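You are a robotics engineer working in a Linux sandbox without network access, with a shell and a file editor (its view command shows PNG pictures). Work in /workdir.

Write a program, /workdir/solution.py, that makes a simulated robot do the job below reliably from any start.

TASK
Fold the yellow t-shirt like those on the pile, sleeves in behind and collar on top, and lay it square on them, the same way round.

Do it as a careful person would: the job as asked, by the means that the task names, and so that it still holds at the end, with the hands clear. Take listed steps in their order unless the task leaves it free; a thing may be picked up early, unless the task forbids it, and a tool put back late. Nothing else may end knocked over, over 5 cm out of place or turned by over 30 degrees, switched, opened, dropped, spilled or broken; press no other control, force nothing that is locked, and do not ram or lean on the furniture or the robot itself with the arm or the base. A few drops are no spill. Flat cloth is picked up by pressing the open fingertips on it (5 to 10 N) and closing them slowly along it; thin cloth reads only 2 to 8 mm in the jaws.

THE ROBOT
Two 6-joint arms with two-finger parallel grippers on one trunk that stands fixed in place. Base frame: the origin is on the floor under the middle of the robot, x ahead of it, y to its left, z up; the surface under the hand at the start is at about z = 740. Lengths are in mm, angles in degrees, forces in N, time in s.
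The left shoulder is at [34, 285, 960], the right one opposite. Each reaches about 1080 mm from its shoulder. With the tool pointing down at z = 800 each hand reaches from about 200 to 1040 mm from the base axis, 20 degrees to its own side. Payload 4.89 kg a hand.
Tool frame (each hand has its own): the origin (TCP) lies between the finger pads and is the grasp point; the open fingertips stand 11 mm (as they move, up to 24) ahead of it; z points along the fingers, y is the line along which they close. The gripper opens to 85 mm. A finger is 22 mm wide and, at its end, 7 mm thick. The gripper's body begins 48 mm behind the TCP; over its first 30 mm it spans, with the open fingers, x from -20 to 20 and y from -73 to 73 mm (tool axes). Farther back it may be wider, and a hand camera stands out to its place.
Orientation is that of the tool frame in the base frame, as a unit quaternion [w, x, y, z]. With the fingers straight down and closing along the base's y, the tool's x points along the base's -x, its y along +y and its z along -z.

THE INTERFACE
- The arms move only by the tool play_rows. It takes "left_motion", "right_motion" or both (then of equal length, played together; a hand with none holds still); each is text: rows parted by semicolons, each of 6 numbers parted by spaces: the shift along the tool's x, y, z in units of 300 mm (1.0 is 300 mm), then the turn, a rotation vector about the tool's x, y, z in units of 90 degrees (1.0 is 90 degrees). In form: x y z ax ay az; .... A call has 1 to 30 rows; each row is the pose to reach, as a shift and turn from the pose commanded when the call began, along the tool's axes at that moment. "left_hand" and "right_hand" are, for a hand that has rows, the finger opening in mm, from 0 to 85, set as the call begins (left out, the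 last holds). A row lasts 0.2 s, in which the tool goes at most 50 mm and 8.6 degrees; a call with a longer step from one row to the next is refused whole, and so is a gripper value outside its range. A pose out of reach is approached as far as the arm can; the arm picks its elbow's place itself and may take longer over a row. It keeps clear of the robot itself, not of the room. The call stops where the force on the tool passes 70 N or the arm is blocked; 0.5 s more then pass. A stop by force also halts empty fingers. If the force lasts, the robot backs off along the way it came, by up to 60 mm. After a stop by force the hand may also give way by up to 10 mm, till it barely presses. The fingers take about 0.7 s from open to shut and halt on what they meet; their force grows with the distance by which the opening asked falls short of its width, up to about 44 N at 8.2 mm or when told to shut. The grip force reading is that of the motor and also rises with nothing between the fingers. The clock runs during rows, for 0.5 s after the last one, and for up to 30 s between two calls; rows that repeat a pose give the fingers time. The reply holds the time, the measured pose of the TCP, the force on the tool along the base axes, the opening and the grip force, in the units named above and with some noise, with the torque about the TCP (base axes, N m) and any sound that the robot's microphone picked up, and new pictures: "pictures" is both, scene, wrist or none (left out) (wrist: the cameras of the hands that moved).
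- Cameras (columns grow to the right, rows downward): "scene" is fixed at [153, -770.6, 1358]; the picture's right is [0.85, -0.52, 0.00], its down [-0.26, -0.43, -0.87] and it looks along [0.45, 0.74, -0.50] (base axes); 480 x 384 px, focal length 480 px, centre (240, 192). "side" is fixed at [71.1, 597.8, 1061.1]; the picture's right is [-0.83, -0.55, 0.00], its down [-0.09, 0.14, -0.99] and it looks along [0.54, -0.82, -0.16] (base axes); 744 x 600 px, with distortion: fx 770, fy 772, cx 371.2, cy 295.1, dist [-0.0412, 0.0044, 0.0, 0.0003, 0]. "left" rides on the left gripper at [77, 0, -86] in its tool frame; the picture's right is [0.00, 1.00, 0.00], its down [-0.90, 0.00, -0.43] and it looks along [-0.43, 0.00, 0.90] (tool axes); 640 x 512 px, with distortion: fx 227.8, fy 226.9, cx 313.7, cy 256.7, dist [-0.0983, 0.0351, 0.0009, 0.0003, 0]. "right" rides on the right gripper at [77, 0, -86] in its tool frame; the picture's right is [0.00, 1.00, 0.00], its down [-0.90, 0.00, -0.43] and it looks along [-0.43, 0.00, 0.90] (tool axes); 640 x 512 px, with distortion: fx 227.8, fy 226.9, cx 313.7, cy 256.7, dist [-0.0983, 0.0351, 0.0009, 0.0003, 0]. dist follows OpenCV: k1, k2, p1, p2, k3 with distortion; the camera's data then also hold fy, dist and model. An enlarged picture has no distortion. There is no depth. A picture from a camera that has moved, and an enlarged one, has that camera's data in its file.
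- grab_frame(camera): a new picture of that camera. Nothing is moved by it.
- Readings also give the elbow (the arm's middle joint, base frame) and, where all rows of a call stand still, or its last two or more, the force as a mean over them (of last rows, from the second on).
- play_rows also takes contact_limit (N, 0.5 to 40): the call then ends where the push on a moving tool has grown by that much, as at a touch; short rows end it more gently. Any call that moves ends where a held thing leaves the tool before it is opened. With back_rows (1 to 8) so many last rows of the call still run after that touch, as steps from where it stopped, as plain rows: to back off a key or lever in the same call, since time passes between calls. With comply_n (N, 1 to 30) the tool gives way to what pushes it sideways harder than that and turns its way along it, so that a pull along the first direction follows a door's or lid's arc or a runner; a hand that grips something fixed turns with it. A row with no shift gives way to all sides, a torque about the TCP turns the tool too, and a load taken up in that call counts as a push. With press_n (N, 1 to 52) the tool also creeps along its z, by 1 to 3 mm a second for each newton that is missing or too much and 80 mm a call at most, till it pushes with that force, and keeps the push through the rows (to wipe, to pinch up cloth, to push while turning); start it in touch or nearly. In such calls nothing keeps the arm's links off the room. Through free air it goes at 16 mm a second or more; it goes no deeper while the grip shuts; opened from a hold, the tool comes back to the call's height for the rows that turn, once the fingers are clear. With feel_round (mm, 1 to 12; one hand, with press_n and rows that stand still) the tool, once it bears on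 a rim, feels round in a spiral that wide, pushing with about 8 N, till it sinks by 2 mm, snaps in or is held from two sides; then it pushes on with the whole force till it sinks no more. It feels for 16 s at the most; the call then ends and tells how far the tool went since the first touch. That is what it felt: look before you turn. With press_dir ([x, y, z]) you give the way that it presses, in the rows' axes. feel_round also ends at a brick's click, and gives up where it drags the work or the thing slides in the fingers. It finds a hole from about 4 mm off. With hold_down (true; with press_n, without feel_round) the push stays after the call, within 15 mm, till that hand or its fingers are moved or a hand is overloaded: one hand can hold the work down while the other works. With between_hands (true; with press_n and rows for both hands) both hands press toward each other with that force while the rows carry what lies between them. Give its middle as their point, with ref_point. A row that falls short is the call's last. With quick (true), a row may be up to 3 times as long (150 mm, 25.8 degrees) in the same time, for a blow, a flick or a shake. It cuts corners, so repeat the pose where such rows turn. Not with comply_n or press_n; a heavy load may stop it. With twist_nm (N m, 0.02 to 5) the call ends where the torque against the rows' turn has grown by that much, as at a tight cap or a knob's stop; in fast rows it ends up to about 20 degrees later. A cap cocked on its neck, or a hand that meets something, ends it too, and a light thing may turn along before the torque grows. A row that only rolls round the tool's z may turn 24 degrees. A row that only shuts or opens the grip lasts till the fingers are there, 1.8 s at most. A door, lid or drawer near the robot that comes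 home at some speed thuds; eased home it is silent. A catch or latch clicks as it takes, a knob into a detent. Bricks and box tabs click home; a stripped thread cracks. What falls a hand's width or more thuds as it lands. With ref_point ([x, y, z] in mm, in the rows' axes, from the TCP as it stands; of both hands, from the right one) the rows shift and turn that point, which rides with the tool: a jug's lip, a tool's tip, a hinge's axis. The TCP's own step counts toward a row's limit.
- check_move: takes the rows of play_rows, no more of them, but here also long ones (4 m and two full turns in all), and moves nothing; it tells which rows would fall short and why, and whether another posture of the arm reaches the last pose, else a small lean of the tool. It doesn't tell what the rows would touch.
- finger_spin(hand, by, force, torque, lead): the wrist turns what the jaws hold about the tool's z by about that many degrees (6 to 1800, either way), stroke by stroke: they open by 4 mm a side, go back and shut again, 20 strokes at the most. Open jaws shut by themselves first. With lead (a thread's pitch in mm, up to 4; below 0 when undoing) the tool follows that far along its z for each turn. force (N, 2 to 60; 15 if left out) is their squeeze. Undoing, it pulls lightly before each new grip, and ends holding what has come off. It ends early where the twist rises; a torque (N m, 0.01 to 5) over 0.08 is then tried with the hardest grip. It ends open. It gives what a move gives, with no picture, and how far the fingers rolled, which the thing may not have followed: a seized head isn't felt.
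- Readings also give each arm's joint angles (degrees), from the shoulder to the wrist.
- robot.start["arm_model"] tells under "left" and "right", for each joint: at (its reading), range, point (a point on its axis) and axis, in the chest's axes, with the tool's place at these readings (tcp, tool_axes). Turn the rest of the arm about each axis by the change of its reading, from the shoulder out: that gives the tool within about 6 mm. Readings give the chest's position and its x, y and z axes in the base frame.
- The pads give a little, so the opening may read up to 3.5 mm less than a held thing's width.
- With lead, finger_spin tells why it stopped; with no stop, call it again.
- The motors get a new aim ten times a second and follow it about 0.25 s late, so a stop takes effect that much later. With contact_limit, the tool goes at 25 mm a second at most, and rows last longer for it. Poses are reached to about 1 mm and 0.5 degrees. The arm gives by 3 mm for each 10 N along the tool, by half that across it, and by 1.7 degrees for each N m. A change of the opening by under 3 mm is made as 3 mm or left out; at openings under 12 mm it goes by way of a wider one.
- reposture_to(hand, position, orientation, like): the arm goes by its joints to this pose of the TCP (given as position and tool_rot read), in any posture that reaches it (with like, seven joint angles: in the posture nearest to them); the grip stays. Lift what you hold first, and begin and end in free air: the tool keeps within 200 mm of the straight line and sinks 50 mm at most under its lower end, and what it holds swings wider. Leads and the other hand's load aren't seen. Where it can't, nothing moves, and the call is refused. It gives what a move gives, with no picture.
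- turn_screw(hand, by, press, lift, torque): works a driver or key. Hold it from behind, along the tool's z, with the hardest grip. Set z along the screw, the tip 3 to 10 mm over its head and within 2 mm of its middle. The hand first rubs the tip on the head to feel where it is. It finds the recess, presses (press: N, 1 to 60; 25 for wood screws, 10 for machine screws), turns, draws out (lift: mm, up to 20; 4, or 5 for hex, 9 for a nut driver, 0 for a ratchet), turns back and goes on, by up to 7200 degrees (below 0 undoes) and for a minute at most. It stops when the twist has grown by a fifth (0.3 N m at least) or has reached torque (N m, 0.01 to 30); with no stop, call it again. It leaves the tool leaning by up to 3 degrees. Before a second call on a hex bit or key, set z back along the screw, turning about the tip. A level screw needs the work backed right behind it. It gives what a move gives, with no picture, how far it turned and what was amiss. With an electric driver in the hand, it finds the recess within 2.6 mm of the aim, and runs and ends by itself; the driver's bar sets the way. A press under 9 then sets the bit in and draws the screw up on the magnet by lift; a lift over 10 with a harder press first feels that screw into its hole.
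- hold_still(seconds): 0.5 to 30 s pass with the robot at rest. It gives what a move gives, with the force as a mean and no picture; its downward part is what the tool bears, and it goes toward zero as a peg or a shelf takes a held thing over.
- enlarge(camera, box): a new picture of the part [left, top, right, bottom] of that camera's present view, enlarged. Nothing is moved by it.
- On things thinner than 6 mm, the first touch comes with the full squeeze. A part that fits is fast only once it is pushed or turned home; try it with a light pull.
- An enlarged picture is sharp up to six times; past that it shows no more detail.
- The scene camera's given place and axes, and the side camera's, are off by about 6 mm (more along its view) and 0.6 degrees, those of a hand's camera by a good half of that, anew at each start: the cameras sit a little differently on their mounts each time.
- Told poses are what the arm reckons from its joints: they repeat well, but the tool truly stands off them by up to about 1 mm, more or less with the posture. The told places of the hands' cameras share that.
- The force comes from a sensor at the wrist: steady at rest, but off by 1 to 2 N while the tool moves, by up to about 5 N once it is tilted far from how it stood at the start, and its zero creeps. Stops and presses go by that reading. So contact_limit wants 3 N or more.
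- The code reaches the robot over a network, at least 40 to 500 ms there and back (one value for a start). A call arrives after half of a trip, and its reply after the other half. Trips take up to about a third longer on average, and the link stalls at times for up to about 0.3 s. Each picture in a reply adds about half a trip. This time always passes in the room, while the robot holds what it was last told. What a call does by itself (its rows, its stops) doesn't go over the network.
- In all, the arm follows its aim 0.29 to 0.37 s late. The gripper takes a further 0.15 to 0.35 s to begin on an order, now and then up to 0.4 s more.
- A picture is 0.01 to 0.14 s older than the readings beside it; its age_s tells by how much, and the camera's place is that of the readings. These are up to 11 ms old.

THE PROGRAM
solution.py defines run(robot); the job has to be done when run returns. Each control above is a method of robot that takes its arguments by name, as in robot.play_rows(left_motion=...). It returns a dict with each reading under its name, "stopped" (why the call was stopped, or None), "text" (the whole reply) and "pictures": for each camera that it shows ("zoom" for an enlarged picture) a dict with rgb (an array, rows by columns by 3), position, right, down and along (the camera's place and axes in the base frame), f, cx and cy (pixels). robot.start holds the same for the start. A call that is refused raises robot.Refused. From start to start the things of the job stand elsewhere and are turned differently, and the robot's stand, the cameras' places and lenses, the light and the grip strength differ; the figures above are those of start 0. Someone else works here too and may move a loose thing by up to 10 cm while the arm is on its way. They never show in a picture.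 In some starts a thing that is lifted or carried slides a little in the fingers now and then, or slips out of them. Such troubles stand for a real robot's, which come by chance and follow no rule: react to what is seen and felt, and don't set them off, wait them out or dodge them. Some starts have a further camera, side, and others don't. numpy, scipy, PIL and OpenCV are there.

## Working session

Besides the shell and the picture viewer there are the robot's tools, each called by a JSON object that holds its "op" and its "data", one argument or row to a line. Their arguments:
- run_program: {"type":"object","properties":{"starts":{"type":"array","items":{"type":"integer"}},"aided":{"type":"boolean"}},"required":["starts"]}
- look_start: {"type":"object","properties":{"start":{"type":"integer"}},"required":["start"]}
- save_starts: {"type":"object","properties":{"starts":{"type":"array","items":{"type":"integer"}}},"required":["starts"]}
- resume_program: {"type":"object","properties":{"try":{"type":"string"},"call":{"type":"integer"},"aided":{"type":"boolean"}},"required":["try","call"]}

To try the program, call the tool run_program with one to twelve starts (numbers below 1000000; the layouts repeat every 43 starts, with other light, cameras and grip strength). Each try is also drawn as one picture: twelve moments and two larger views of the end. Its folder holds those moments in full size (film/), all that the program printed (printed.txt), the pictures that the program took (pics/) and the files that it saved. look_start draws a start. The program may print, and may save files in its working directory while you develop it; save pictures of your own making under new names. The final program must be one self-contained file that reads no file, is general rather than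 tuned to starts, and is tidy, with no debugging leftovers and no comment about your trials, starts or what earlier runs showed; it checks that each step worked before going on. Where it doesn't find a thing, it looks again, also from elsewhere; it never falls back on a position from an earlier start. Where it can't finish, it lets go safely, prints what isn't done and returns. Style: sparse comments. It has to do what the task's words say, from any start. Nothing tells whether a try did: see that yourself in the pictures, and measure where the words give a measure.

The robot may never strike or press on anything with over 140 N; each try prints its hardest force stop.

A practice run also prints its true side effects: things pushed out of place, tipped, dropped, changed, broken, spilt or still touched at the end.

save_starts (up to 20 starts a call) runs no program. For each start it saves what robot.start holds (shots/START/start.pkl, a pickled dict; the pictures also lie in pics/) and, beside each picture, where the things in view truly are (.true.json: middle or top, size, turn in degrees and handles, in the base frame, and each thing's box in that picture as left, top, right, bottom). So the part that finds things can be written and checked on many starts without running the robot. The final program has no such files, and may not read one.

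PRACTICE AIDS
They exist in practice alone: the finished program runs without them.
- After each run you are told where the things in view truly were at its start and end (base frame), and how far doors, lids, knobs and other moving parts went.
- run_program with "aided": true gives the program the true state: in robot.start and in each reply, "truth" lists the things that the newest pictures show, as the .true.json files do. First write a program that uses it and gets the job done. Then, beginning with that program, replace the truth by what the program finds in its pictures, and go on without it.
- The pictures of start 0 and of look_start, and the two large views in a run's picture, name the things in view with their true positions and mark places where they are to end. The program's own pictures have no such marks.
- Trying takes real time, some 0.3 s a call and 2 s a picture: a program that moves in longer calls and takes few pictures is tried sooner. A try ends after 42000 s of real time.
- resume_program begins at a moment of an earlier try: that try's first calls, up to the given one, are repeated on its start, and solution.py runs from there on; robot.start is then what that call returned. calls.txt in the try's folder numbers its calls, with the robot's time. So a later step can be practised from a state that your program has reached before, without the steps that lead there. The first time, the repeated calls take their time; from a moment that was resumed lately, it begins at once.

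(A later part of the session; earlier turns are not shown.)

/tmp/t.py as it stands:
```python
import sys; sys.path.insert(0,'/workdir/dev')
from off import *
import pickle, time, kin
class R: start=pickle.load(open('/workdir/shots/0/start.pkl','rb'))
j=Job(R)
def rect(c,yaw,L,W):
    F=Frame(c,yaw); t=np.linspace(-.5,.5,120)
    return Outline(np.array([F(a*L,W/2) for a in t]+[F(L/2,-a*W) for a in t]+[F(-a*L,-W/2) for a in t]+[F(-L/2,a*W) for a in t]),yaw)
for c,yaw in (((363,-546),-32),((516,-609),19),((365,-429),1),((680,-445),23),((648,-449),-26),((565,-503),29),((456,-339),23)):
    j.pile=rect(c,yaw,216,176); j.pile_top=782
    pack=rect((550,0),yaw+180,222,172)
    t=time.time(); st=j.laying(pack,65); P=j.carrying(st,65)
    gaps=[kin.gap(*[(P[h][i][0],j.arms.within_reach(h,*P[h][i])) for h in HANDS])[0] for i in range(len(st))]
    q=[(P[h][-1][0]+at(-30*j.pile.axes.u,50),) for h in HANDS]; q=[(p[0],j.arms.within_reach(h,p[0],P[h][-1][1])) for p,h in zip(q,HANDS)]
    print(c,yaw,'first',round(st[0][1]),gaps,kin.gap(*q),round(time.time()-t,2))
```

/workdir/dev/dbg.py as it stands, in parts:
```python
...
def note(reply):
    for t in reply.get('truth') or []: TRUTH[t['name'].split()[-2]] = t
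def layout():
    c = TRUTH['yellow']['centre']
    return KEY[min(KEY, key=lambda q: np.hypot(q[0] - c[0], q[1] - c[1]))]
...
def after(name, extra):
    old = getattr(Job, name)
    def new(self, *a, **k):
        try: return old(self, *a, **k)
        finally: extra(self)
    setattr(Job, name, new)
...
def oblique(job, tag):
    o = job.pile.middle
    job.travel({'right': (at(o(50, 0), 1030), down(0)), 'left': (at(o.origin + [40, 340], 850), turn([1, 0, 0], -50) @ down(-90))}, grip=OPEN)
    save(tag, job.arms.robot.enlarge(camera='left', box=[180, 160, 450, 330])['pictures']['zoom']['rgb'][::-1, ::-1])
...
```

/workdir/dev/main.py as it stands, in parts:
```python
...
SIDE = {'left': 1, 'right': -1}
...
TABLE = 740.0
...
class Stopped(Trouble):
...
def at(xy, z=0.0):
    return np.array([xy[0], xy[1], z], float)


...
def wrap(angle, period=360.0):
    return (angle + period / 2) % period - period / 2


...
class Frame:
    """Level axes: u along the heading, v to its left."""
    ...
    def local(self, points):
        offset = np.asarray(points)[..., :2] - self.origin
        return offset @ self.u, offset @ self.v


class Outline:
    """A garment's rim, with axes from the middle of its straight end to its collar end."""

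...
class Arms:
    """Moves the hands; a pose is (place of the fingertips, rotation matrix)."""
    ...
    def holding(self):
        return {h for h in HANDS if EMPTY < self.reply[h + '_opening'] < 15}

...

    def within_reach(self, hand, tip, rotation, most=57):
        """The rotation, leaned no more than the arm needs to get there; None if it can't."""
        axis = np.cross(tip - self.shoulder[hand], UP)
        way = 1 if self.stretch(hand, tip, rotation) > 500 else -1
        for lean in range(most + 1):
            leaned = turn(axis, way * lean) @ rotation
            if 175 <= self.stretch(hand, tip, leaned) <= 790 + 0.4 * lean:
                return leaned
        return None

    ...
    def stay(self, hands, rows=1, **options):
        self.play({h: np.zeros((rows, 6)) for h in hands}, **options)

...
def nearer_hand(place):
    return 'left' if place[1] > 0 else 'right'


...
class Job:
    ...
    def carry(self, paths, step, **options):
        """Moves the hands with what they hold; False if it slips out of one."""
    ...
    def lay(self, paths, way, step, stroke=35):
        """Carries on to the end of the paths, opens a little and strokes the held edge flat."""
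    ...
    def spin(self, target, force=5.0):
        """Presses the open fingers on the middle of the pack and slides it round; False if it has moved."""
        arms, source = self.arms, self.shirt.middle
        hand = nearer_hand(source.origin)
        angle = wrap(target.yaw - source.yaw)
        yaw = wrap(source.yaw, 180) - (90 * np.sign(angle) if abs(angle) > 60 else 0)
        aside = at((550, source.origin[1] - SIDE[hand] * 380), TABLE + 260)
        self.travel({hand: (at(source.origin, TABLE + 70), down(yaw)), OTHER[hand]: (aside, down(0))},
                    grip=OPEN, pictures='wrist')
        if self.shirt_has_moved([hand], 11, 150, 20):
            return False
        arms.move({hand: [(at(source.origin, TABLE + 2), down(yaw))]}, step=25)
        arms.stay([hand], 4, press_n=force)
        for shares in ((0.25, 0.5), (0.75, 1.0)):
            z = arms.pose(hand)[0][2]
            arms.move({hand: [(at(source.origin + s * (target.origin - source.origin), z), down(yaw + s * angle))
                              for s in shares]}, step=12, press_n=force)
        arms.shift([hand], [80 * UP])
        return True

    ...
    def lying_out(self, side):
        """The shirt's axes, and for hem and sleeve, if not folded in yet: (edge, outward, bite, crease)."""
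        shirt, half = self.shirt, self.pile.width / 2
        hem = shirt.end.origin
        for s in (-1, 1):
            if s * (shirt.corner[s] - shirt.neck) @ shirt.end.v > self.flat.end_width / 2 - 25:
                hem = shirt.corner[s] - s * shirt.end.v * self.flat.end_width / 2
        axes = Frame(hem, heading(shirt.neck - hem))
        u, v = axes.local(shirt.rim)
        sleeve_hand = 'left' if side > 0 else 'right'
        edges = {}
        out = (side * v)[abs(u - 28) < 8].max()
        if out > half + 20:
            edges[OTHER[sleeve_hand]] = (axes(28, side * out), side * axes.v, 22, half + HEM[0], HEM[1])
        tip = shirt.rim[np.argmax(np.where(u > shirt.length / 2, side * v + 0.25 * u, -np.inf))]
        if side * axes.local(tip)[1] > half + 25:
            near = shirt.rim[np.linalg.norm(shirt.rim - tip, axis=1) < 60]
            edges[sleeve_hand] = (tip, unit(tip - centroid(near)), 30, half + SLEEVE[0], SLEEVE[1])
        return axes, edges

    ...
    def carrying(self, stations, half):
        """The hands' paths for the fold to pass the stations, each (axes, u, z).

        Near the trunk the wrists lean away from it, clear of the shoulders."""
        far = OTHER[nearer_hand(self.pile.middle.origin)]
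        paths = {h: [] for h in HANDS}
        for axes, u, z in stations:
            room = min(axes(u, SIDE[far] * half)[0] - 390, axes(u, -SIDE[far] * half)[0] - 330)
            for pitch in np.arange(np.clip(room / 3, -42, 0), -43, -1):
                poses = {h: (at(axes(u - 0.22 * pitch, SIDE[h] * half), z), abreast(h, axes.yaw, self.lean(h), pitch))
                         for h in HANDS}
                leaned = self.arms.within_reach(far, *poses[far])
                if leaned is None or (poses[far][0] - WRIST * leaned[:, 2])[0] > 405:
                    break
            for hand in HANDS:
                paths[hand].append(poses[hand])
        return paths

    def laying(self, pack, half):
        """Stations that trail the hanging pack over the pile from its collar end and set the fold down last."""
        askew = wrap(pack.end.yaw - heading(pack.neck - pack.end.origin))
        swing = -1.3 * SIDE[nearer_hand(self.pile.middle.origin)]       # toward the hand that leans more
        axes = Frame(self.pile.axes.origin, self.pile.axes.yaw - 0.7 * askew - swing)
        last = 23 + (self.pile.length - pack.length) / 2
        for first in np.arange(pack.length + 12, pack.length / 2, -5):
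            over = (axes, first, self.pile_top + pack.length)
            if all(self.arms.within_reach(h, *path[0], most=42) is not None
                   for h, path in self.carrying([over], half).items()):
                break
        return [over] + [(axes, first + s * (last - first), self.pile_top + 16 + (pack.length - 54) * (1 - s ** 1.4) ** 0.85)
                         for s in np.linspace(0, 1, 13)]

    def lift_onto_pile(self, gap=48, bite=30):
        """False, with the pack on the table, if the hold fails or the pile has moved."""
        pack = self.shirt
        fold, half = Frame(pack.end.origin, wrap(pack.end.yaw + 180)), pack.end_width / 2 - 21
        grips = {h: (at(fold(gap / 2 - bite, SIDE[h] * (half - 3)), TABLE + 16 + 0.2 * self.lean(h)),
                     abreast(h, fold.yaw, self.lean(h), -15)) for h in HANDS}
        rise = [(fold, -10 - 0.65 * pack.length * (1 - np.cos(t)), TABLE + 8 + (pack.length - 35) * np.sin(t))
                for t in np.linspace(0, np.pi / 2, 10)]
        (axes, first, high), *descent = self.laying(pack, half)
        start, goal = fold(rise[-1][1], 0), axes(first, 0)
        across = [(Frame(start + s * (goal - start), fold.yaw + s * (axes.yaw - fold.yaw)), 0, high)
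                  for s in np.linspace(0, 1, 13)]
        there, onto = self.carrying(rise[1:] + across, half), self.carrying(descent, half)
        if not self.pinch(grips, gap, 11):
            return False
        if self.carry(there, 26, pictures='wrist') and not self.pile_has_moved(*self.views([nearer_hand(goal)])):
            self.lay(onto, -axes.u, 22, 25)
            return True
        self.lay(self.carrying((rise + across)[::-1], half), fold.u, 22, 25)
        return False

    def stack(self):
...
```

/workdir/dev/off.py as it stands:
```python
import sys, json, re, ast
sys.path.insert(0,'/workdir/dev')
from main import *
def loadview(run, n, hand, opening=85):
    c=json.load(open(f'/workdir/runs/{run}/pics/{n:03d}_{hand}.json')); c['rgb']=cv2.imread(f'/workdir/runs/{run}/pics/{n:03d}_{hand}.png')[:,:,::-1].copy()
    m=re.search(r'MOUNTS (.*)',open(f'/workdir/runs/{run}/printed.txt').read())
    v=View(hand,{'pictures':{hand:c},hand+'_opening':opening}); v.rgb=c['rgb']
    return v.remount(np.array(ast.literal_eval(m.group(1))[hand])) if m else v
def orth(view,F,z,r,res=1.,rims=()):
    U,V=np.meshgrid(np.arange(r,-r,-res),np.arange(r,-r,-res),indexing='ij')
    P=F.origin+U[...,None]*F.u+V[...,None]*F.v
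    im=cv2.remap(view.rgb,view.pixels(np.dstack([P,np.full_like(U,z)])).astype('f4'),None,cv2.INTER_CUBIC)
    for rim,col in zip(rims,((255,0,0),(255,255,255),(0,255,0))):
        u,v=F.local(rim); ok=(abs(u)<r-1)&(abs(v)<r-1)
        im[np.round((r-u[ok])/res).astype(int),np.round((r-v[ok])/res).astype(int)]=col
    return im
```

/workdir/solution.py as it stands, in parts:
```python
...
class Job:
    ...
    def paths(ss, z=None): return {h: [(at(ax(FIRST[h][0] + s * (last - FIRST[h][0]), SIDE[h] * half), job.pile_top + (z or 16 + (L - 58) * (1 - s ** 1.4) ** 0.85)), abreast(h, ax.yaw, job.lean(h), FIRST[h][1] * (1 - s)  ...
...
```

View /tmp/s.png

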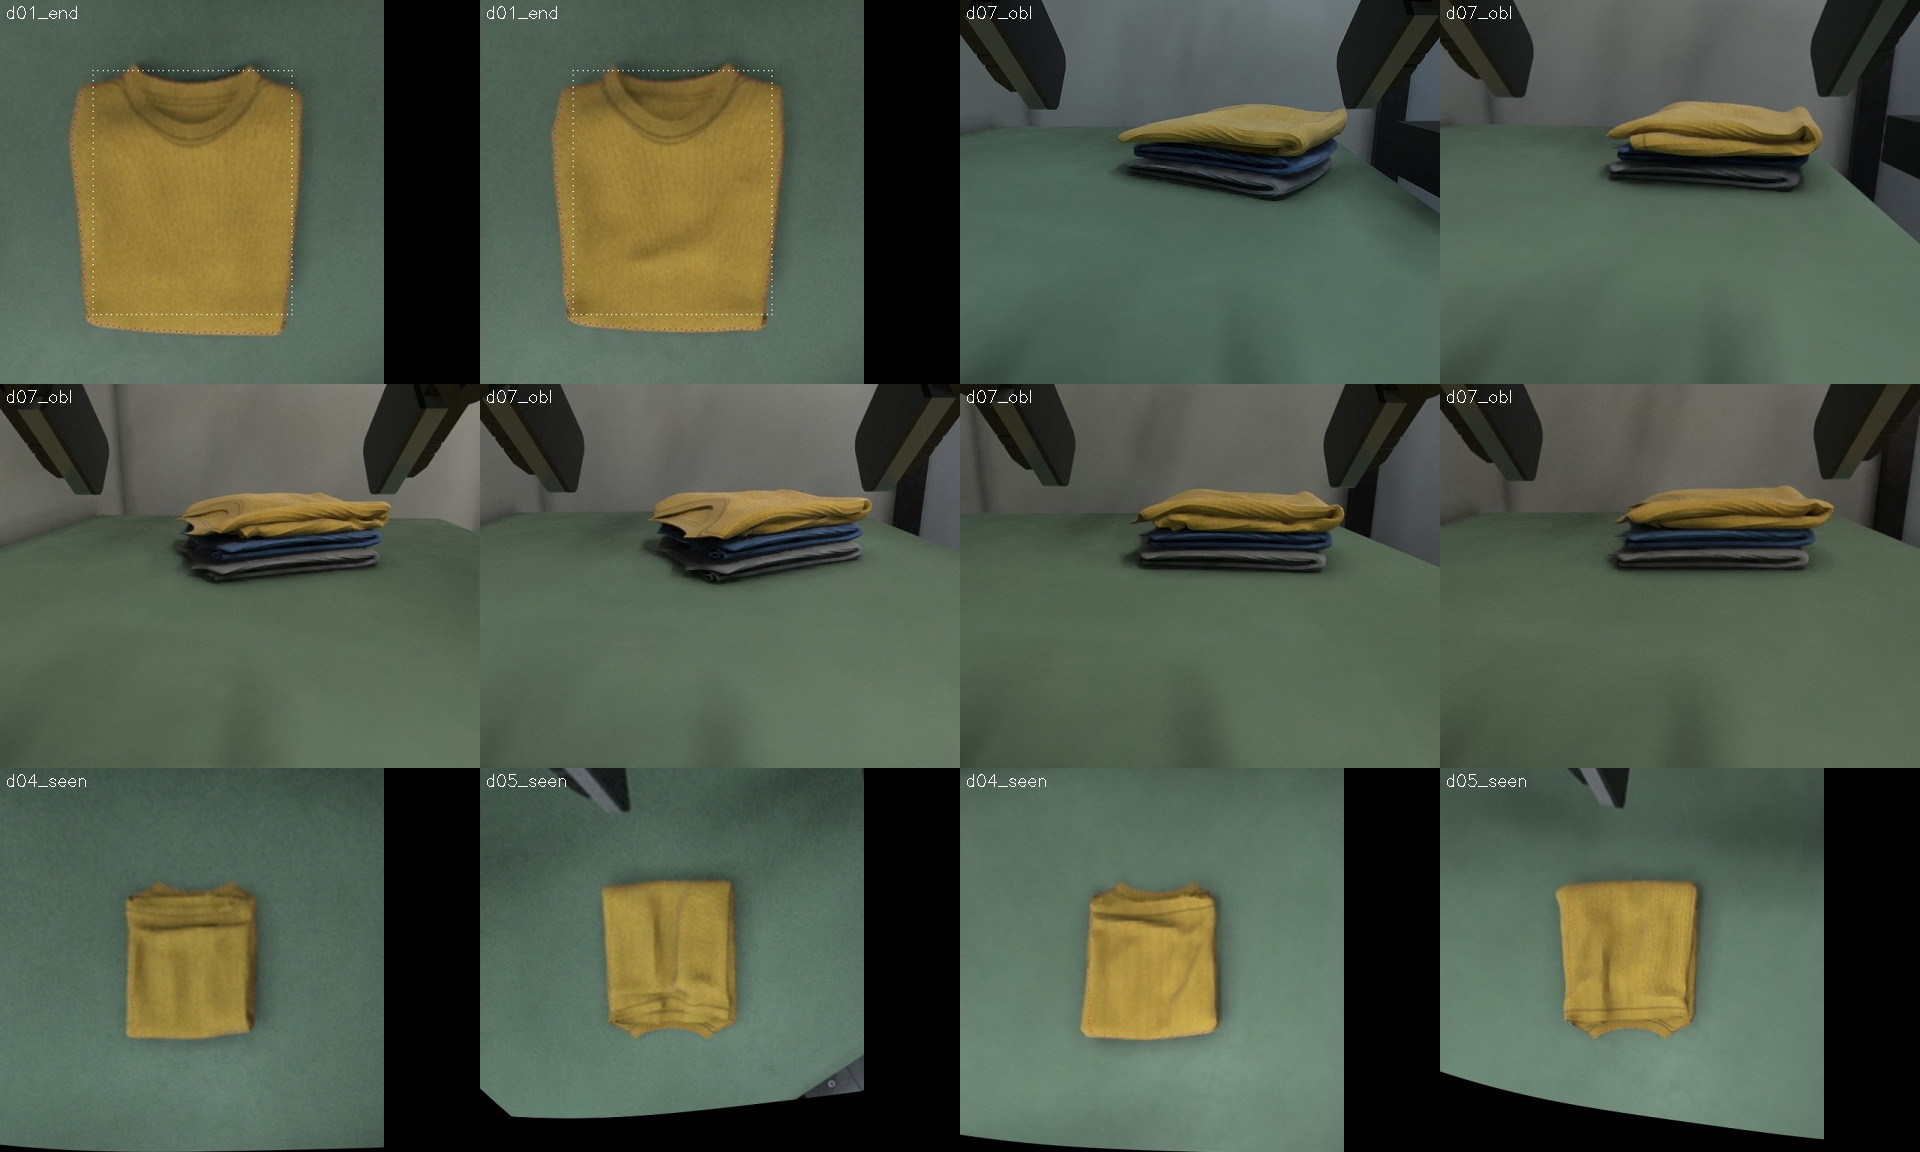

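```bash
cd /workdir; cat > dev/tab.py <<'E'
import re,ast,sys,glob,numpy as np
def parse(l):
    m=re.search(r'corners (\[\[.*?\]\]) own (\[\[.*?\]\]) (\[.*?\]) neck (\[.*?\]) top (\S+)',l)
    c,o,z,n=[np.array(ast.literal_eval(g),float) for g in m.groups()[:4]]
    i=np.argsort(c[:,0]); f=c[i[:2]].mean(0); u=(n-f)/np.linalg.norm(n-f); v=np.array([-u[1],u[0]])
    T=lambda p:np.stack([(p-n)@u,(p-n)@v],-1)
    o=T(o); c=T(c); h=o[:2][np.argsort(-o[:2,1])]; s=c[i[2:]]; s=s[np.argsort(-s[:,1])]
    return 'top %3d fold %3d sh %4d %4d hem u %3d %3d v %3d %3d mid %3d'%(np.linalg.norm(n-f),np.linalg.norm(c[i[0]]-c[i[1]]),s[0,1],s[1,1],h[0,0],h[1,0],h[0,1],h[1,1],h[:,1].mean())
for R in sys.argv[1:]:
  for f in sorted(glob.glob(f'/workdir/runs/{R}_start*/printed.txt')):
    t=open(f).read().splitlines()
    e=[l for l in t if 'TRUE END' in l]; s=[l for l in t if 'TRUE SEEN' in l]
    if not e: continue
    g=[l for l in t if ('stack/pinch' in l or 'lift_onto_pile/pinch' in l)][-1]
    print(f.split('/')[3].ljust(13),t[0][8:].ljust(20),parse(s[-1]),'=>',parse(e[0]),re.findall(r'o=(\S+) g=(\d+)',g))
E
python3 dev/tab.py 010 011
```

```text
010_start0    0 (12, 25, 15)       top 211 fold 165 sh   96  -87 hem u  -6  -6 v  33 -14 mid   9 => top 219 fold 163 sh   98 -109 hem u -19 -25 v  61 -52 mid   4 [('4.8', '43'), ('6.1', '43')]
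010_start11   11 (8, 0, 15)        top 205 fold 166 sh   92  -90 hem u   0   0 v  34 -24 mid   5 => top 210 fold 164 sh   90  -99 hem u -13 -20 v  48 -52 mid  -1 [('6.4', '42'), ('5.9', '43')]
010_start15   15 (4, 25, 8)        top 206 fold 166 sh   90  -81 hem u  -7   1 v  38 -17 mid  10 => top 212 fold 161 sh   88 -100 hem u -17 -13 v  62 -39 mid  11 [('6.4', '41'), ('5.6', '42')]
010_start16   16 (8, 0, 15)        top 209 fold 175 sh   99  -81 hem u -13  -5 v  32  -9 mid  11 => top 218 fold 173 sh   91 -108 hem u -29 -36 v  36 -43 mid  -3 [('6.7', '13'), ('7.2', '24')]
010_start22   22 (8, 25, 15)       top 208 fold 166 sh   91  -88 hem u  -9  -2 v  28  -7 mid  10 => top 218 fold 165 sh   99  -99 hem u -21 -27 v  46 -51 mid  -2 [('4.8', '25'), ('6.0', '24')]
010_start23   23 (8, 0, 6)         top 205 fold 166 sh   81  -82 hem u   5   6 v  30 -21 mid   4 => top 211 fold 164 sh   89  -89 hem u -22 -17 v  39 -45 mid  -3 [('6.4', '36'), ('6.4', '36')]
010_start26   26 (8, 25, 15)       top 201 fold 165 sh   91  -74 hem u   2   4 v  24 -16 mid   3 => top 194 fold 162 sh   90  -95 hem u -21 -23 v  37 -33 mid   2 [('6.1', '34'), ('6.7', '34')]
010_start28   28 (12, 25, 15)      top 211 fold 164 sh   91  -89 hem u -14 -13 v  34 -18 mid   8 => top 222 fold 165 sh   99  -99 hem u -38 -35 v  55 -42 mid   6 [('7.3', '33'), ('6.8', '32')]
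010_start4    4 (12, 0, 25)        top 209 fold 166 sh   87  -81 hem u -16 -14 v  26  -5 mid  10 => top 214 fold 162 sh   91  -91 hem u -29 -35 v  31 -41 mid  -5 [('6.2', '45'), ('5.9', '44')]
010_start5    5 (12, 0, 15)        top 197 fold 172 sh   88  -76 hem u   2   5 v  29 -18 mid   5 => top 216 fold 163 sh   91  -99 hem u -19 -28 v  53 -47 mid   2 [('8.0', '22'), ('8.0', '19')]
010_start7    7 (4, 0, 15)         top 202 fold 175 sh   91  -91 hem u -13  -4 v  53 -19 mid  16 => top 212 fold 172 sh   87  -97 hem u -21 -22 v  25 -58 mid -16 [('6.2', '42'), ('7.0', '42')]
011_start43   0 (3, 0) (8, -4)     top 205 fold 172 sh   89  -88 hem u -12  -8 v  30 -21 mid   4 => top 220 fold 168 sh   91  -98 hem u -30 -50 v  22 -74 mid -26 [('8.1', '22'), ('7.5', '23')]
011_start50   7 (5, 4) (9, -18)    top 205 fold 185 sh   80  -88 hem u -20 -13 v  47 -30 mid   8 => top 221 fold 185 sh   99 -102 hem u -35 -38 v  46 -60 mid  -6 [('7.1', '27'), ('7.5', '27')]
011_start53   10 (3, 3) (8, -10)   top 208 fold 165 sh   81  -82 hem u  -7  -7 v  33 -47 mid  -7 => top 213 fold 161 sh   98  -89 hem u -29 -32 v  56 -48 mid   3 [('6.5', '31'), ('6.1', '30')]
011_start56   13 (3, 0) (8, -4)    top 209 fold 178 sh   95  -80 hem u  -2  -3 v  45 -20 mid  12 => top 215 fold 172 sh   81  -91 hem u -24 -25 v  41 -67 mid -13 [('5.3', '36'), ('6.0', '36')]
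011_start59   16 (5, 0) (5, 0)     top 205 fold 179 sh   96  -70 hem u -15   0 v  40 -14 mid  13 => top 216 fold 171 sh   81 -107 hem u -20 -36 v  39 -67 mid -13 [('6.8', '22'), ('8.0', '22')]
011_start60   17 (5, 4) (9, -18)   top 211 fold 185 sh   87  -89 hem u -14 -13 v  30 -28 mid   0 => top 215 fold 185 sh  111  -90 hem u -28 -31 v  69 -40 mid  14 [('7.7', '21'), ('8.8', '21')]
011_start61   18 (3, 3) (8, -10)   top 208 fold 165 sh   90  -81 hem u  -7  -2 v  29 -39 mid  -4 => top 219 fold 162 sh   90  -98 hem u -27 -29 v  46 -48 mid   0 [('6.1', '39'), ('6.7', '39')]
011_start64   21 (5, 4) (9, -18)   top 203 fold 186 sh   89  -79 hem u -15  -6 v  25 -51 mid -12 => top 210 fold 192 sh   89  -98 hem u -29 -24 v  77 -53 mid  11 [('8.4', '18'), ('7.9', '25')]
011_start65   22 (5, 0) (5, 0)     top 198 fold 173 sh   90  -71 hem u -10   4 v  36 -19 mid   8 => top 217 fold 172 sh   88  -97 hem u -13 -27 v  65 -48 mid   8 [('7.2', '25'), ('8.0', '13')]
011_start67   24 (5, 0) (5, 0)     top 204 fold 162 sh   91  -80 hem u  -5   2 v  24 -28 mid  -1 => top 215 fold 160 sh   90  -91 hem u -16 -24 v  33 -31 mid   1 [('6.8', '42'), ('6.8', '43')]
011_start69   26 (3, 0) (8, -4)    top 211 fold 166 sh   90  -82 hem u  -9  -8 v  28 -19 mid   4 => top 197 fold 163 sh   92  -87 hem u -37 -50 v  40 -37 mid   1 [('7.6', '25'), ('7.9', '25')]
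011_start72   29 (3, 3) (8, -10)   top 201 fold 173 sh   88  -81 hem u  -7  -3 v  30 -21 mid   4 => top 213 fold 173 sh   91  -97 hem u -24 -24 v  33 -44 mid  -5 [('8.3', '20'), ('8.8', '20')]
```

```bash
cd /workdir/dev; cat > ed.py <<'E'
s=open('/workdir/dev/main.py').read()
def rep(a,b):
    global s
    assert s.count(a)==1,(s.count(a),a)
    s=s.replace(a,b)
def between(a,b,new):
    global s
    i=s.index(a); j=s.index(b,i) if b else len(s)
    s=s[:i]+new+s[j:]
def done(): open('/workdir/dev/main.py','w').write(s)
E
python3 - <<'E'
from ed import *
between("        swing = -1.3","    def lift_onto_pile",'''        axes = Frame(self.pile.axes.origin, self.pile.axes.yaw - 0.7 * askew)
        last = 23 + (self.pile.length - pack.length) / 2
        for short in range(0, 100, 3):      # if the far hand can't get there, the near one goes a little ahead
            first, twist = pack.length + 12 - short, -SIDE[nearer_hand(axes.origin)] * min(short / 2.5, 11)
            over = (Frame(axes(first, 0), axes.yaw + twist), self.pile_top + pack.length)
            if all(self.arms.within_reach(h, *path[0], most=45 + min(short // 3, 10)) is not None
                   for h, path in self.carrying([over], half).items()):
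                break
        return [over] + [(Frame(axes(first + s * (last - first), 0), axes.yaw + (1 - s) * twist),
                          self.pile_top + 16 + (pack.length - 55) * (1 - s ** 1.4) ** 0.85) for s in np.linspace(0, 1, 13)]

''')
rep("stations, each (axes, u, z).","stations, each (axes, z).")
rep("for axes, u, z in stations:","for axes, z in stations:")
rep("min(axes(u, SIDE[far] * half)[0] - 390, axes(u, -SIDE[far] * half)[0] - 330)","min(axes(0, SIDE[far] * half)[0] - 390, axes(0, -SIDE[far] * half)[0] - 330)")
rep("axes(u - 0.22 * pitch,","axes(-0.22 * pitch,")
between("        rise = [(fold,","        there, onto =",'''        rise = [(Frame(fold(-10 - 0.65 * pack.length * (1 - np.cos(t)), 0), fold.yaw),
                 TABLE + 8 + (pack.length - 35) * np.sin(t)) for t in np.linspace(0, np.pi / 2, 10)]
        (goal, high), *descent = self.laying(pack, half)
        across = [(rise[-1][0].toward(goal, s), high) for s in np.linspace(0, 1, 13)]
''')
rep("nearer_hand(goal)])):\n            self.lay(onto, -axes.u","nearer_hand(goal.origin)])):\n            self.lay(onto, -self.pile.axes.u")
rep('''        return offset @ self.u, offset @ self.v
''','''        return offset @ self.u, offset @ self.v

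    def toward(self, other, share):
        return Frame(self.origin + share * (other.origin - self.origin), self.yaw + share * wrap(other.yaw - self.yaw))
''')
rep("at(source.origin + s * (target.origin - source.origin), z)","at(source.toward(target, s).origin, z)")
rep("most=57):","most=62):")
rep("<= 790 + 0.4 * lean:","<= min(790 + 0.4 * lean, 813):")
rep("30, half + SLEEVE[0], SLEEVE[1])","30, half + SLEEVE[0] - 1.5 * side, SLEEVE[1])")
done()
E
sed -i "s/'first',round(st\[0\]\[1\])/'first',np.round(j.pile.axes.local(st[0][0].origin)),round(st[0][0].yaw-yaw)/; s/((363,-546),-32),/((363,-546),-32),((680,-460),-30),((597,-353),-28),((584,-426),-9),((524,-505),-18),/" /tmp/t.py; python3 /tmp/t.py
cat > inj.py <<'E'
def slip_in(context, hand, share, nth=0):
    """Lets the cloth out of one hand part of the way along a carry."""
    _move, count = Arms.move, [0]
    def move(self, paths, step=45.0, **o):
        names = [f.name for f in traceback.extract_stack()]
        if context in names and names[-2] == 'carry' and 'lay' not in names:
            count[0] += 1
            if count[0] == nth + 1:
                _move(self, {h: p[:int(share * len(p))] for h, p in paths.items()}, step)
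                self.stay([hand], 2, grip=30); self.stay([hand], 2, grip=0)
                print('INJECTED slip', context, hand, self.holding())
                raise Stopped('injected')
        return _move(self, paths, step, **o)
    Arms.move = move
def before(name, extra):
    old, count = getattr(Job, name), [0]
    def new(self, *a, **k):
        count[0] += 1
        if count[0] == 1: print('INJECTED before', name); extra(self)
        return old(self, *a, **k)
    setattr(Job, name, new)
def moved(which, by, straight=0.8):
    def f(job):
        o = getattr(job, which); setattr(job, which, Outline(o.rim + by, o.axes.yaw, straight))
    return f
E
cat > x14.py <<'E'
V = {'B': ((2, 3), (7, -10)), 'E': ((0, 4), (6.5, -16)), 'F': ((-2, 7), (6.5, -14))}
VAR = {0: 'E', 26: 'F', 21: 'F', 13: 'E', 9: 'B', 19: 'E', 3: 'F', 1: 'B', 2: 'E', 6: 'B', 8: 'F', 12: 'E'}
INJ = {1: lambda: before('lift_onto_pile', moved('pile', (30, -30))), 2: lambda: slip_in('lift_onto_pile', 'left', 0.6),
       6: lambda: slip_in('fold_side', 'right', 0.35), 8: lambda: slip_in('fold_hem', 'left', 0.4),
       12: lambda: (before('fold_sides', moved('shirt', (50, 40), 0.5)), before('fold_hem', moved('shirt', (20, -20))), before('turn_round', moved('shirt', (-40, 10))), before('stack', moved('pile', (0, 50))), before('lift_onto_pile', moved('shirt', (-25, 0))))}
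after('check_stack', lambda j: oblique(j, 'obl'))
_run = run
def run(robot):
    global HEM, SLEEVE
    note(robot.start)
    HEM, SLEEVE = V[VAR.get(layout(), 'E')]
    print('VARIANT', layout(), HEM, SLEEVE)
    INJ.get(layout(), lambda: 0)()
    try: _run(robot)
    except Exception: print('FAILED', traceback.format_exc()[-900:])
    print(' ' * 3000)
E
cat main.py dbg.py inj.py x14.py > ../solution.py; python3 -c "import ast;ast.parse(open('../solution.py').read())"
```

```text
(363, -546) -32 first [234.   0.] 0 [132, 129, 124, 118, 114, 109, 105, 100, 95, 97, 97, 97, 98, 99] (52, 'fing', 'sh') 0.07
(680, -460) -30 first [168.   0.] 11 [140, 138, 132, 128, 123, 118, 114, 111, 107, 103, 100, 96, 93, 91] (87, 'w3', 'w3') 0.2
(597, -353) -28 first [234.  -0.] 0 [111, 109, 105, 102, 97, 94, 90, 88, 84, 82, 82, 82, 82, 82] (82, 'w3', 'w3') 0.06
(584, -426) -9 first [234.   0.] 0 [122, 118, 115, 110, 106, 101, 97, 93, 88, 84, 82, 82, 82, 82] (82, 'w3', 'w3') 0.06
(524, -505) -18 first [231.   0.] 1 [138, 136, 130, 124, 120, 115, 110, 104, 101, 95, 91, 88, 82, 82] (82, 'w3', 'w3') 0.08
(516, -609) 19 first [234.   0.] 0 [146, 143, 141, 139, 136, 135, 134, 132, 122, 108, 99, 95, 92, 97] (66, 'w2', 'sh') 0.12
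(365, -429) 1 first [234.  -0.] 0 [82, 82, 82, 82, 82, 82, 82, 82, 82, 82, 82, 82, 82, 82] (56, 'fing', 'sh') 0.04
(680, -445) 23 first [234.  -0.] 0 [127, 122, 121, 118, 115, 112, 108, 107, 103, 102, 98, 97, 93, 84] (84, 'w3', 'w2') 0.06
(648, -449) -26 first [204.   0.] 11 [142, 140, 133, 128, 122, 117, 111, 108, 103, 99, 96, 92, 88, 85] (82, 'w3', 'w3') 0.13
(565, -503) 29 first [234.   0.] 0 [111, 106, 106, 104, 101, 100, 94, 89, 87, 81, 79, 73, 71, 69] (73, 'w2', 'upper') 0.05
(456, -339) 23 first [234.  -0.] 0 [82, 82, 82, 82, 82, 82, 82, 82, 82, 82, 82, 82, 82, 82] (82, 'w3', 'w2') 0.04
```

{"op": "run_program", "data": {
  "starts": [86,112,107,99,52,62,46,44,45,49,51,55],
  "aided": true
}}

```text
start 86: the program ran to its end; ended at 140 s after 52 calls; force stops 0; side effects: none; picture: runs/015_start86/film.png
truly, at the start (base frame, mm): yellow t-shirt middle [496.0, -127.0, 742.0], its own corners (two of the hem, then the upper outer ends) [[254.0, -278.0, 742.0], [276.0, 54.0, 742.0], [627.0, 117.0, 743.0], [594.0, -387.0, 743.0]], the middle of its top edge [698.0, -141.0, 742.0], 100% lying open; folded blue t-shirt middle [363.0, -546.0, 771.0], turned -122.0 degrees; folded grey t-shirt middle [372.0, -543.0, 750.0], turned -124.0 degrees
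truly, at the end (base frame, mm): yellow t-shirt middle [356.0, -536.0, 795.0], its own corners (two of the hem, then the upper outer ends) [[445.0, -550.0, 792.0], [405.0, -631.0, 785.0], [404.0, -524.0, 798.0], [371.0, -588.0, 799.0]], the middle of its top edge [458.0, -593.0, 783.0], 29% lying open; folded blue t-shirt middle [363.0, -546.0, 771.0], turned -122.0 degrees; folded grey t-shirt middle [372.0, -543.0, 750.0], turned -124.0 degrees

start 112: the program ran to its end; ended at 135 s after 52 calls; force stops 0; side effects: none; picture: runs/015_start112/film.png
truly, at the start (base frame, mm): yellow t-shirt middle [588.0, -32.0, 742.0], its own corners (two of the hem, then the upper outer ends) [[364.0, -209.0, 742.0], [348.0, 124.0, 742.0], [690.0, 226.0, 743.0], [714.0, -278.0, 743.0]], the middle of its top edge [790.0, -22.0, 742.0], 100% lying open; folded blue t-shirt middle [648.0, -449.0, 771.0], turned -116.0 degrees; folded grey t-shirt middle [657.0, -445.0, 750.0], turned -119.0 degrees
truly, at the end (base frame, mm): yellow t-shirt middle [629.0, -440.0, 795.0], its own corners (two of the hem, then the upper outer ends) [[711.0, -445.0, 793.0], [693.0, -516.0, 785.0], [681.0, -411.0, 794.0], [655.0, -502.0, 795.0]], the middle of its top edge [732.0, -498.0, 783.0], 28% lying open; folded blue t-shirt middle [648.0, -449.0, 771.0], turned -116.0 degrees; folded grey t-shirt middle [657.0, -445.0, 750.0], turned -119.0 degrees

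start 107: the program ran to its end; ended at 138 s after 51 calls; force stops 0; side effects: none; picture: runs/015_start107/film.png
truly, at the start (base frame, mm): yellow t-shirt middle [600.0, -8.0, 742.0], its own corners (two of the hem, then the upper outer ends) [[334.0, -111.0, 742.0], [417.0, 211.0, 742.0], [774.0, 208.0, 743.0], [648.0, -281.0, 743.0]], the middle of its top edge [797.0, -58.0, 742.0], 100% lying open; folded blue t-shirt middle [402.0, -502.0, 771.0], turned -101.0 degrees
truly, at the end (base frame, mm): yellow t-shirt middle [387.0, -493.0, 794.0], its own corners (two of the hem, then the upper outer ends) [[466.0, -456.0, 786.0], [467.0, -562.0, 786.0], [431.0, -451.0, 796.0], [438.0, -542.0, 805.0]], the middle of its top edge [509.0, -518.0, 783.0], 30% lying open; folded blue t-shirt middle [402.0, -502.0, 771.0], turned -101.0 degrees; folded grey t-shirt middle [412.0, -505.0, 750.0], turned -104.0 degrees

start 99: the program ran to its end; ended at 147 s after 51 calls; force stops 0; side effects: none; picture: runs/015_start99/film.png
truly, at the start (base frame, mm): yellow t-shirt middle [524.0, -53.0, 742.0], its own corners (two of the hem, then the upper outer ends) [[271.0, -184.0, 742.0], [319.0, 145.0, 742.0], [674.0, 180.0, 743.0], [601.0, -319.0, 743.0]], the middle of its top edge [724.0, -83.0, 742.0], 100% lying open; folded blue t-shirt middle [455.0, -407.0, 771.0], turned -75.0 degrees; folded grey t-shirt middle [465.0, -399.0, 750.0], turned -78.0 degrees
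truly, at the end (base frame, mm): yellow t-shirt middle [435.0, -412.0, 793.0], its own corners (two of the hem, then the upper outer ends) [[522.0, -349.0, 787.0], [540.0, -433.0, 796.0], [445.0, -360.0, 793.0], [486.0, -445.0, 798.0]], the middle of its top edge [550.0, -390.0, 784.0], 29% lying open; folded blue t-shirt middle [455.0, -407.0, 771.0], turned -75.0 degrees; folded grey t-shirt middle [465.0, -399.0, 750.0], turned -78.0 degrees

start 52: the program ran to its end; ended at 138 s after 51 calls; force stops 0; side effects: none; picture: runs/015_start52/film.png
truly, at the start (base frame, mm): yellow t-shirt middle [540.0, -65.0, 742.0], its own corners (two of the hem, then the upper outer ends) [[284.0, -193.0, 742.0], [337.0, 136.0, 742.0], [693.0, 166.0, 743.0], [615.0, -330.0, 741.0]], the middle of its top edge [739.0, -98.0, 742.0], 100% lying open; folded blue t-shirt middle [473.0, -469.0, 771.0], turned -117.0 degrees; folded grey t-shirt middle [481.0, -465.0, 750.0], turned -120.0 degrees
truly, at the end (base frame, mm): yellow t-shirt middle [461.0, -462.0, 793.0], its own corners (two of the hem, then the upper outer ends) [[563.0, -472.0, 791.0], [524.0, -537.0, 788.0], [518.0, -438.0, 793.0], [477.0, -516.0, 795.0]], the middle of its top edge [565.0, -519.0, 783.0], 29% lying open; folded blue t-shirt middle [473.0, -469.0, 771.0], turned -117.0 degrees; folded grey t-shirt middle [481.0, -465.0, 750.0], turned -120.0 degrees

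start 62: the program ran to its end; ended at 150 s after 53 calls; force stops 0; side effects: none; picture: runs/015_start62/film.png
truly, at the start (base frame, mm): yellow t-shirt middle [536.0, -22.0, 742.0], its own corners (two of the hem, then the upper outer ends) [[282.0, -151.0, 742.0], [333.0, 178.0, 742.0], [688.0, 210.0, 743.0], [611.0, -289.0, 743.0]], the middle of its top edge [736.0, -53.0, 742.0], 100% lying open; folded blue t-shirt middle [462.0, -532.0, 771.0], turned -99.0 degrees; folded grey t-shirt middle [472.0, -536.0, 750.0], turned -102.0 degrees
truly, at the end (base frame, mm): yellow t-shirt middle [449.0, -525.0, 793.0], its own corners (two of the hem, then the upper outer ends) [[534.0, -498.0, 792.0], [533.0, -595.0, 786.0], [488.0, -477.0, 794.0], [489.0, -580.0, 796.0]], the middle of its top edge [571.0, -551.0, 783.0], 29% lying open; folded blue t-shirt middle [462.0, -532.0, 771.0], turned -99.0 degrees; folded grey t-shirt middle [472.0, -536.0, 750.0], turned -102.0 degrees

start 46: the program ran to its end; ended at 135 s after 51 calls; force stops 0; side effects: none; picture: runs/015_start46/film.png
truly, at the start (base frame, mm): yellow t-shirt middle [551.0, 34.0, 742.0], its own corners (two of the hem, then the upper outer ends) [[347.0, -166.0, 742.0], [297.0, 163.0, 742.0], [626.0, 300.0, 743.0], [702.0, -199.0, 743.0]], the middle of its top edge [751.0, 64.0, 742.0], 100% lying open; folded blue t-shirt middle [597.0, -353.0, 771.0], turned -118.0 degrees; folded grey t-shirt middle [605.0, -351.0, 750.0], turned -121.0 degrees
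truly, at the end (base frame, mm): yellow t-shirt middle [587.0, -351.0, 794.0], its own corners (two of the hem, then the upper outer ends) [[681.0, -358.0, 785.0], [634.0, -431.0, 786.0], [645.0, -334.0, 794.0], [609.0, -412.0, 802.0]], the middle of its top edge [693.0, -411.0, 783.0], 30% lying open; folded blue t-shirt middle [597.0, -353.0, 771.0], turned -118.0 degrees; folded grey t-shirt middle [605.0, -351.0, 750.0], turned -121.0 degrees

start 44: the program ran to its end; ended at 197 s after 69 calls; force stops 0; side effects: none; picture: runs/015_start44/film.png
truly, at the start (base frame, mm): yellow t-shirt middle [561.0, 61.0, 742.0], its own corners (two of the hem, then the upper outer ends) [[353.0, -134.0, 742.0], [309.0, 196.0, 742.0], [642.0, 326.0, 743.0], [707.0, -174.0, 743.0]], the middle of its top edge [762.0, 88.0, 742.0], 100% lying open; folded blue t-shirt middle [548.0, -412.0, 771.0], turned -105.0 degrees; folded grey t-shirt middle [557.0, -413.0, 750.0], turned -108.0 degrees
truly, at the end (base frame, mm): yellow t-shirt middle [531.0, -404.0, 796.0], its own corners (two of the hem, then the upper outer ends) [[624.0, -327.0, 743.0], [607.0, -465.0, 783.0], [572.0, -375.0, 789.0], [552.0, -449.0, 794.0]], the middle of its top edge [621.0, -425.0, 795.0], 25% lying open; folded blue t-shirt middle [548.0, -412.0, 771.0], turned -105.0 degrees; folded grey t-shirt middle [557.0, -413.0, 750.0], turned -108.0 degrees

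start 45: the program ran to its end; ended at 196 s after 66 calls; force stops 0; side effects: none; picture: runs/015_start45/film.png
truly, at the start (base frame, mm): yellow t-shirt middle [594.0, -41.0, 742.0], its own corners (two of the hem, then the upper outer ends) [[328.0, -143.0, 742.0], [413.0, 179.0, 742.0], [769.0, 174.0, 742.0], [641.0, -314.0, 743.0]], the middle of its top edge [790.0, -93.0, 742.0], 100% lying open; folded blue t-shirt middle [437.0, -464.0, 771.0], turned -85.0 degrees; folded grey t-shirt middle [449.0, -454.0, 750.0], turned -88.0 degrees
truly, at the end (base frame, mm): yellow t-shirt middle [411.0, -433.0, 791.0], its own corners (two of the hem, then the upper outer ends) [[521.0, -359.0, 755.0], [488.0, -506.0, 790.0], [447.0, -418.0, 805.0], [502.0, -317.0, 742.0]], the middle of its top edge [477.0, -506.0, 802.0], 28% lying open; folded blue t-shirt middle [437.0, -464.0, 771.0], turned -85.0 degrees; folded grey t-shirt middle [449.0, -454.0, 750.0], turned -88.0 degrees

start 49: the program ran to its end; ended at 170 s after 62 calls; force stops 0; side effects: none; picture: runs/015_start49/film.png
truly, at the start (base frame, mm): yellow t-shirt middle [674.0, 49.0, 742.0], its own corners (two of the hem, then the upper outer ends) [[462.0, -142.0, 742.0], [425.0, 189.0, 742.0], [760.0, 312.0, 743.0], [815.0, -189.0, 743.0]], the middle of its top edge [875.0, 71.0, 742.0], 100% lying open; folded blue t-shirt middle [557.0, -422.0, 771.0], turned -107.0 degrees; folded grey t-shirt middle [566.0, -420.0, 750.0], turned -110.0 degrees
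truly, at the end (base frame, mm): yellow t-shirt middle [547.0, -414.0, 793.0], its own corners (two of the hem, then the upper outer ends) [[652.0, -365.0, 786.0], [617.0, -486.0, 797.0], [592.0, -387.0, 786.0], [571.0, -449.0, 792.0]], the middle of its top edge [658.0, -453.0, 783.0], 30% lying open; folded blue t-shirt middle [557.0, -422.0, 771.0], turned -107.0 degrees; folded grey t-shirt middle [566.0, -420.0, 750.0], turned -110.0 degrees

start 51: the program ran to its end; ended at 111 s after 35 calls; force stops 0; side effects: none; picture: runs/015_start51/film.png
truly, at the start (base frame, mm): yellow t-shirt middle [576.0, 52.0, 742.0], its own corners (two of the hem, then the upper outer ends) [[361.0, -136.0, 742.0], [329.0, 195.0, 742.0], [666.0, 314.0, 743.0], [714.0, -189.0, 743.0]], the middle of its top edge [778.0, 71.0, 742.0], 100% lying open; folded blue t-shirt middle [493.0, -484.0, 771.0], turned -75.0 degrees; folded grey t-shirt middle [502.0, -477.0, 750.0], turned -77.0 degrees
truly, at the end (base frame, mm): yellow t-shirt middle [559.0, 38.0, 749.0], its own corners (two of the hem, then the upper outer ends) [[355.0, -10.0, 783.0], [510.0, 31.0, 771.0], [653.0, 14.0, 757.0], [636.0, 95.0, 757.0]], the middle of its top edge [749.0, 72.0, 742.0], 44% lying open

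start 55: the program ran to its end; ended at 199 s after 68 calls; force stops 0; side effects: none; picture: runs/015_start55/film.png
truly, at the start (base frame, mm): yellow t-shirt middle [549.0, 24.0, 742.0], its own corners (two of the hem, then the upper outer ends) [[329.0, -158.0, 742.0], [306.0, 174.0, 742.0], [646.0, 284.0, 743.0], [681.0, -219.0, 743.0]], the middle of its top edge [751.0, 39.0, 742.0], 100% lying open; folded blue t-shirt middle [436.0, -453.0, 771.0], turned -110.0 degrees; folded grey t-shirt middle [445.0, -449.0, 750.0], turned -113.0 degrees
truly, at the end (base frame, mm): yellow t-shirt middle [423.0, -444.0, 793.0], its own corners (two of the hem, then the upper outer ends) [[534.0, -407.0, 785.0], [497.0, -511.0, 792.0], [473.0, -417.0, 792.0], [443.0, -506.0, 796.0]], the middle of its top edge [531.0, -492.0, 783.0], 30% lying open; folded blue t-shirt middle [436.0, -453.0, 771.0], turned -110.0 degrees; folded grey t-shirt middle [445.0, -449.0, 750.0], turned -113.0 degrees
```

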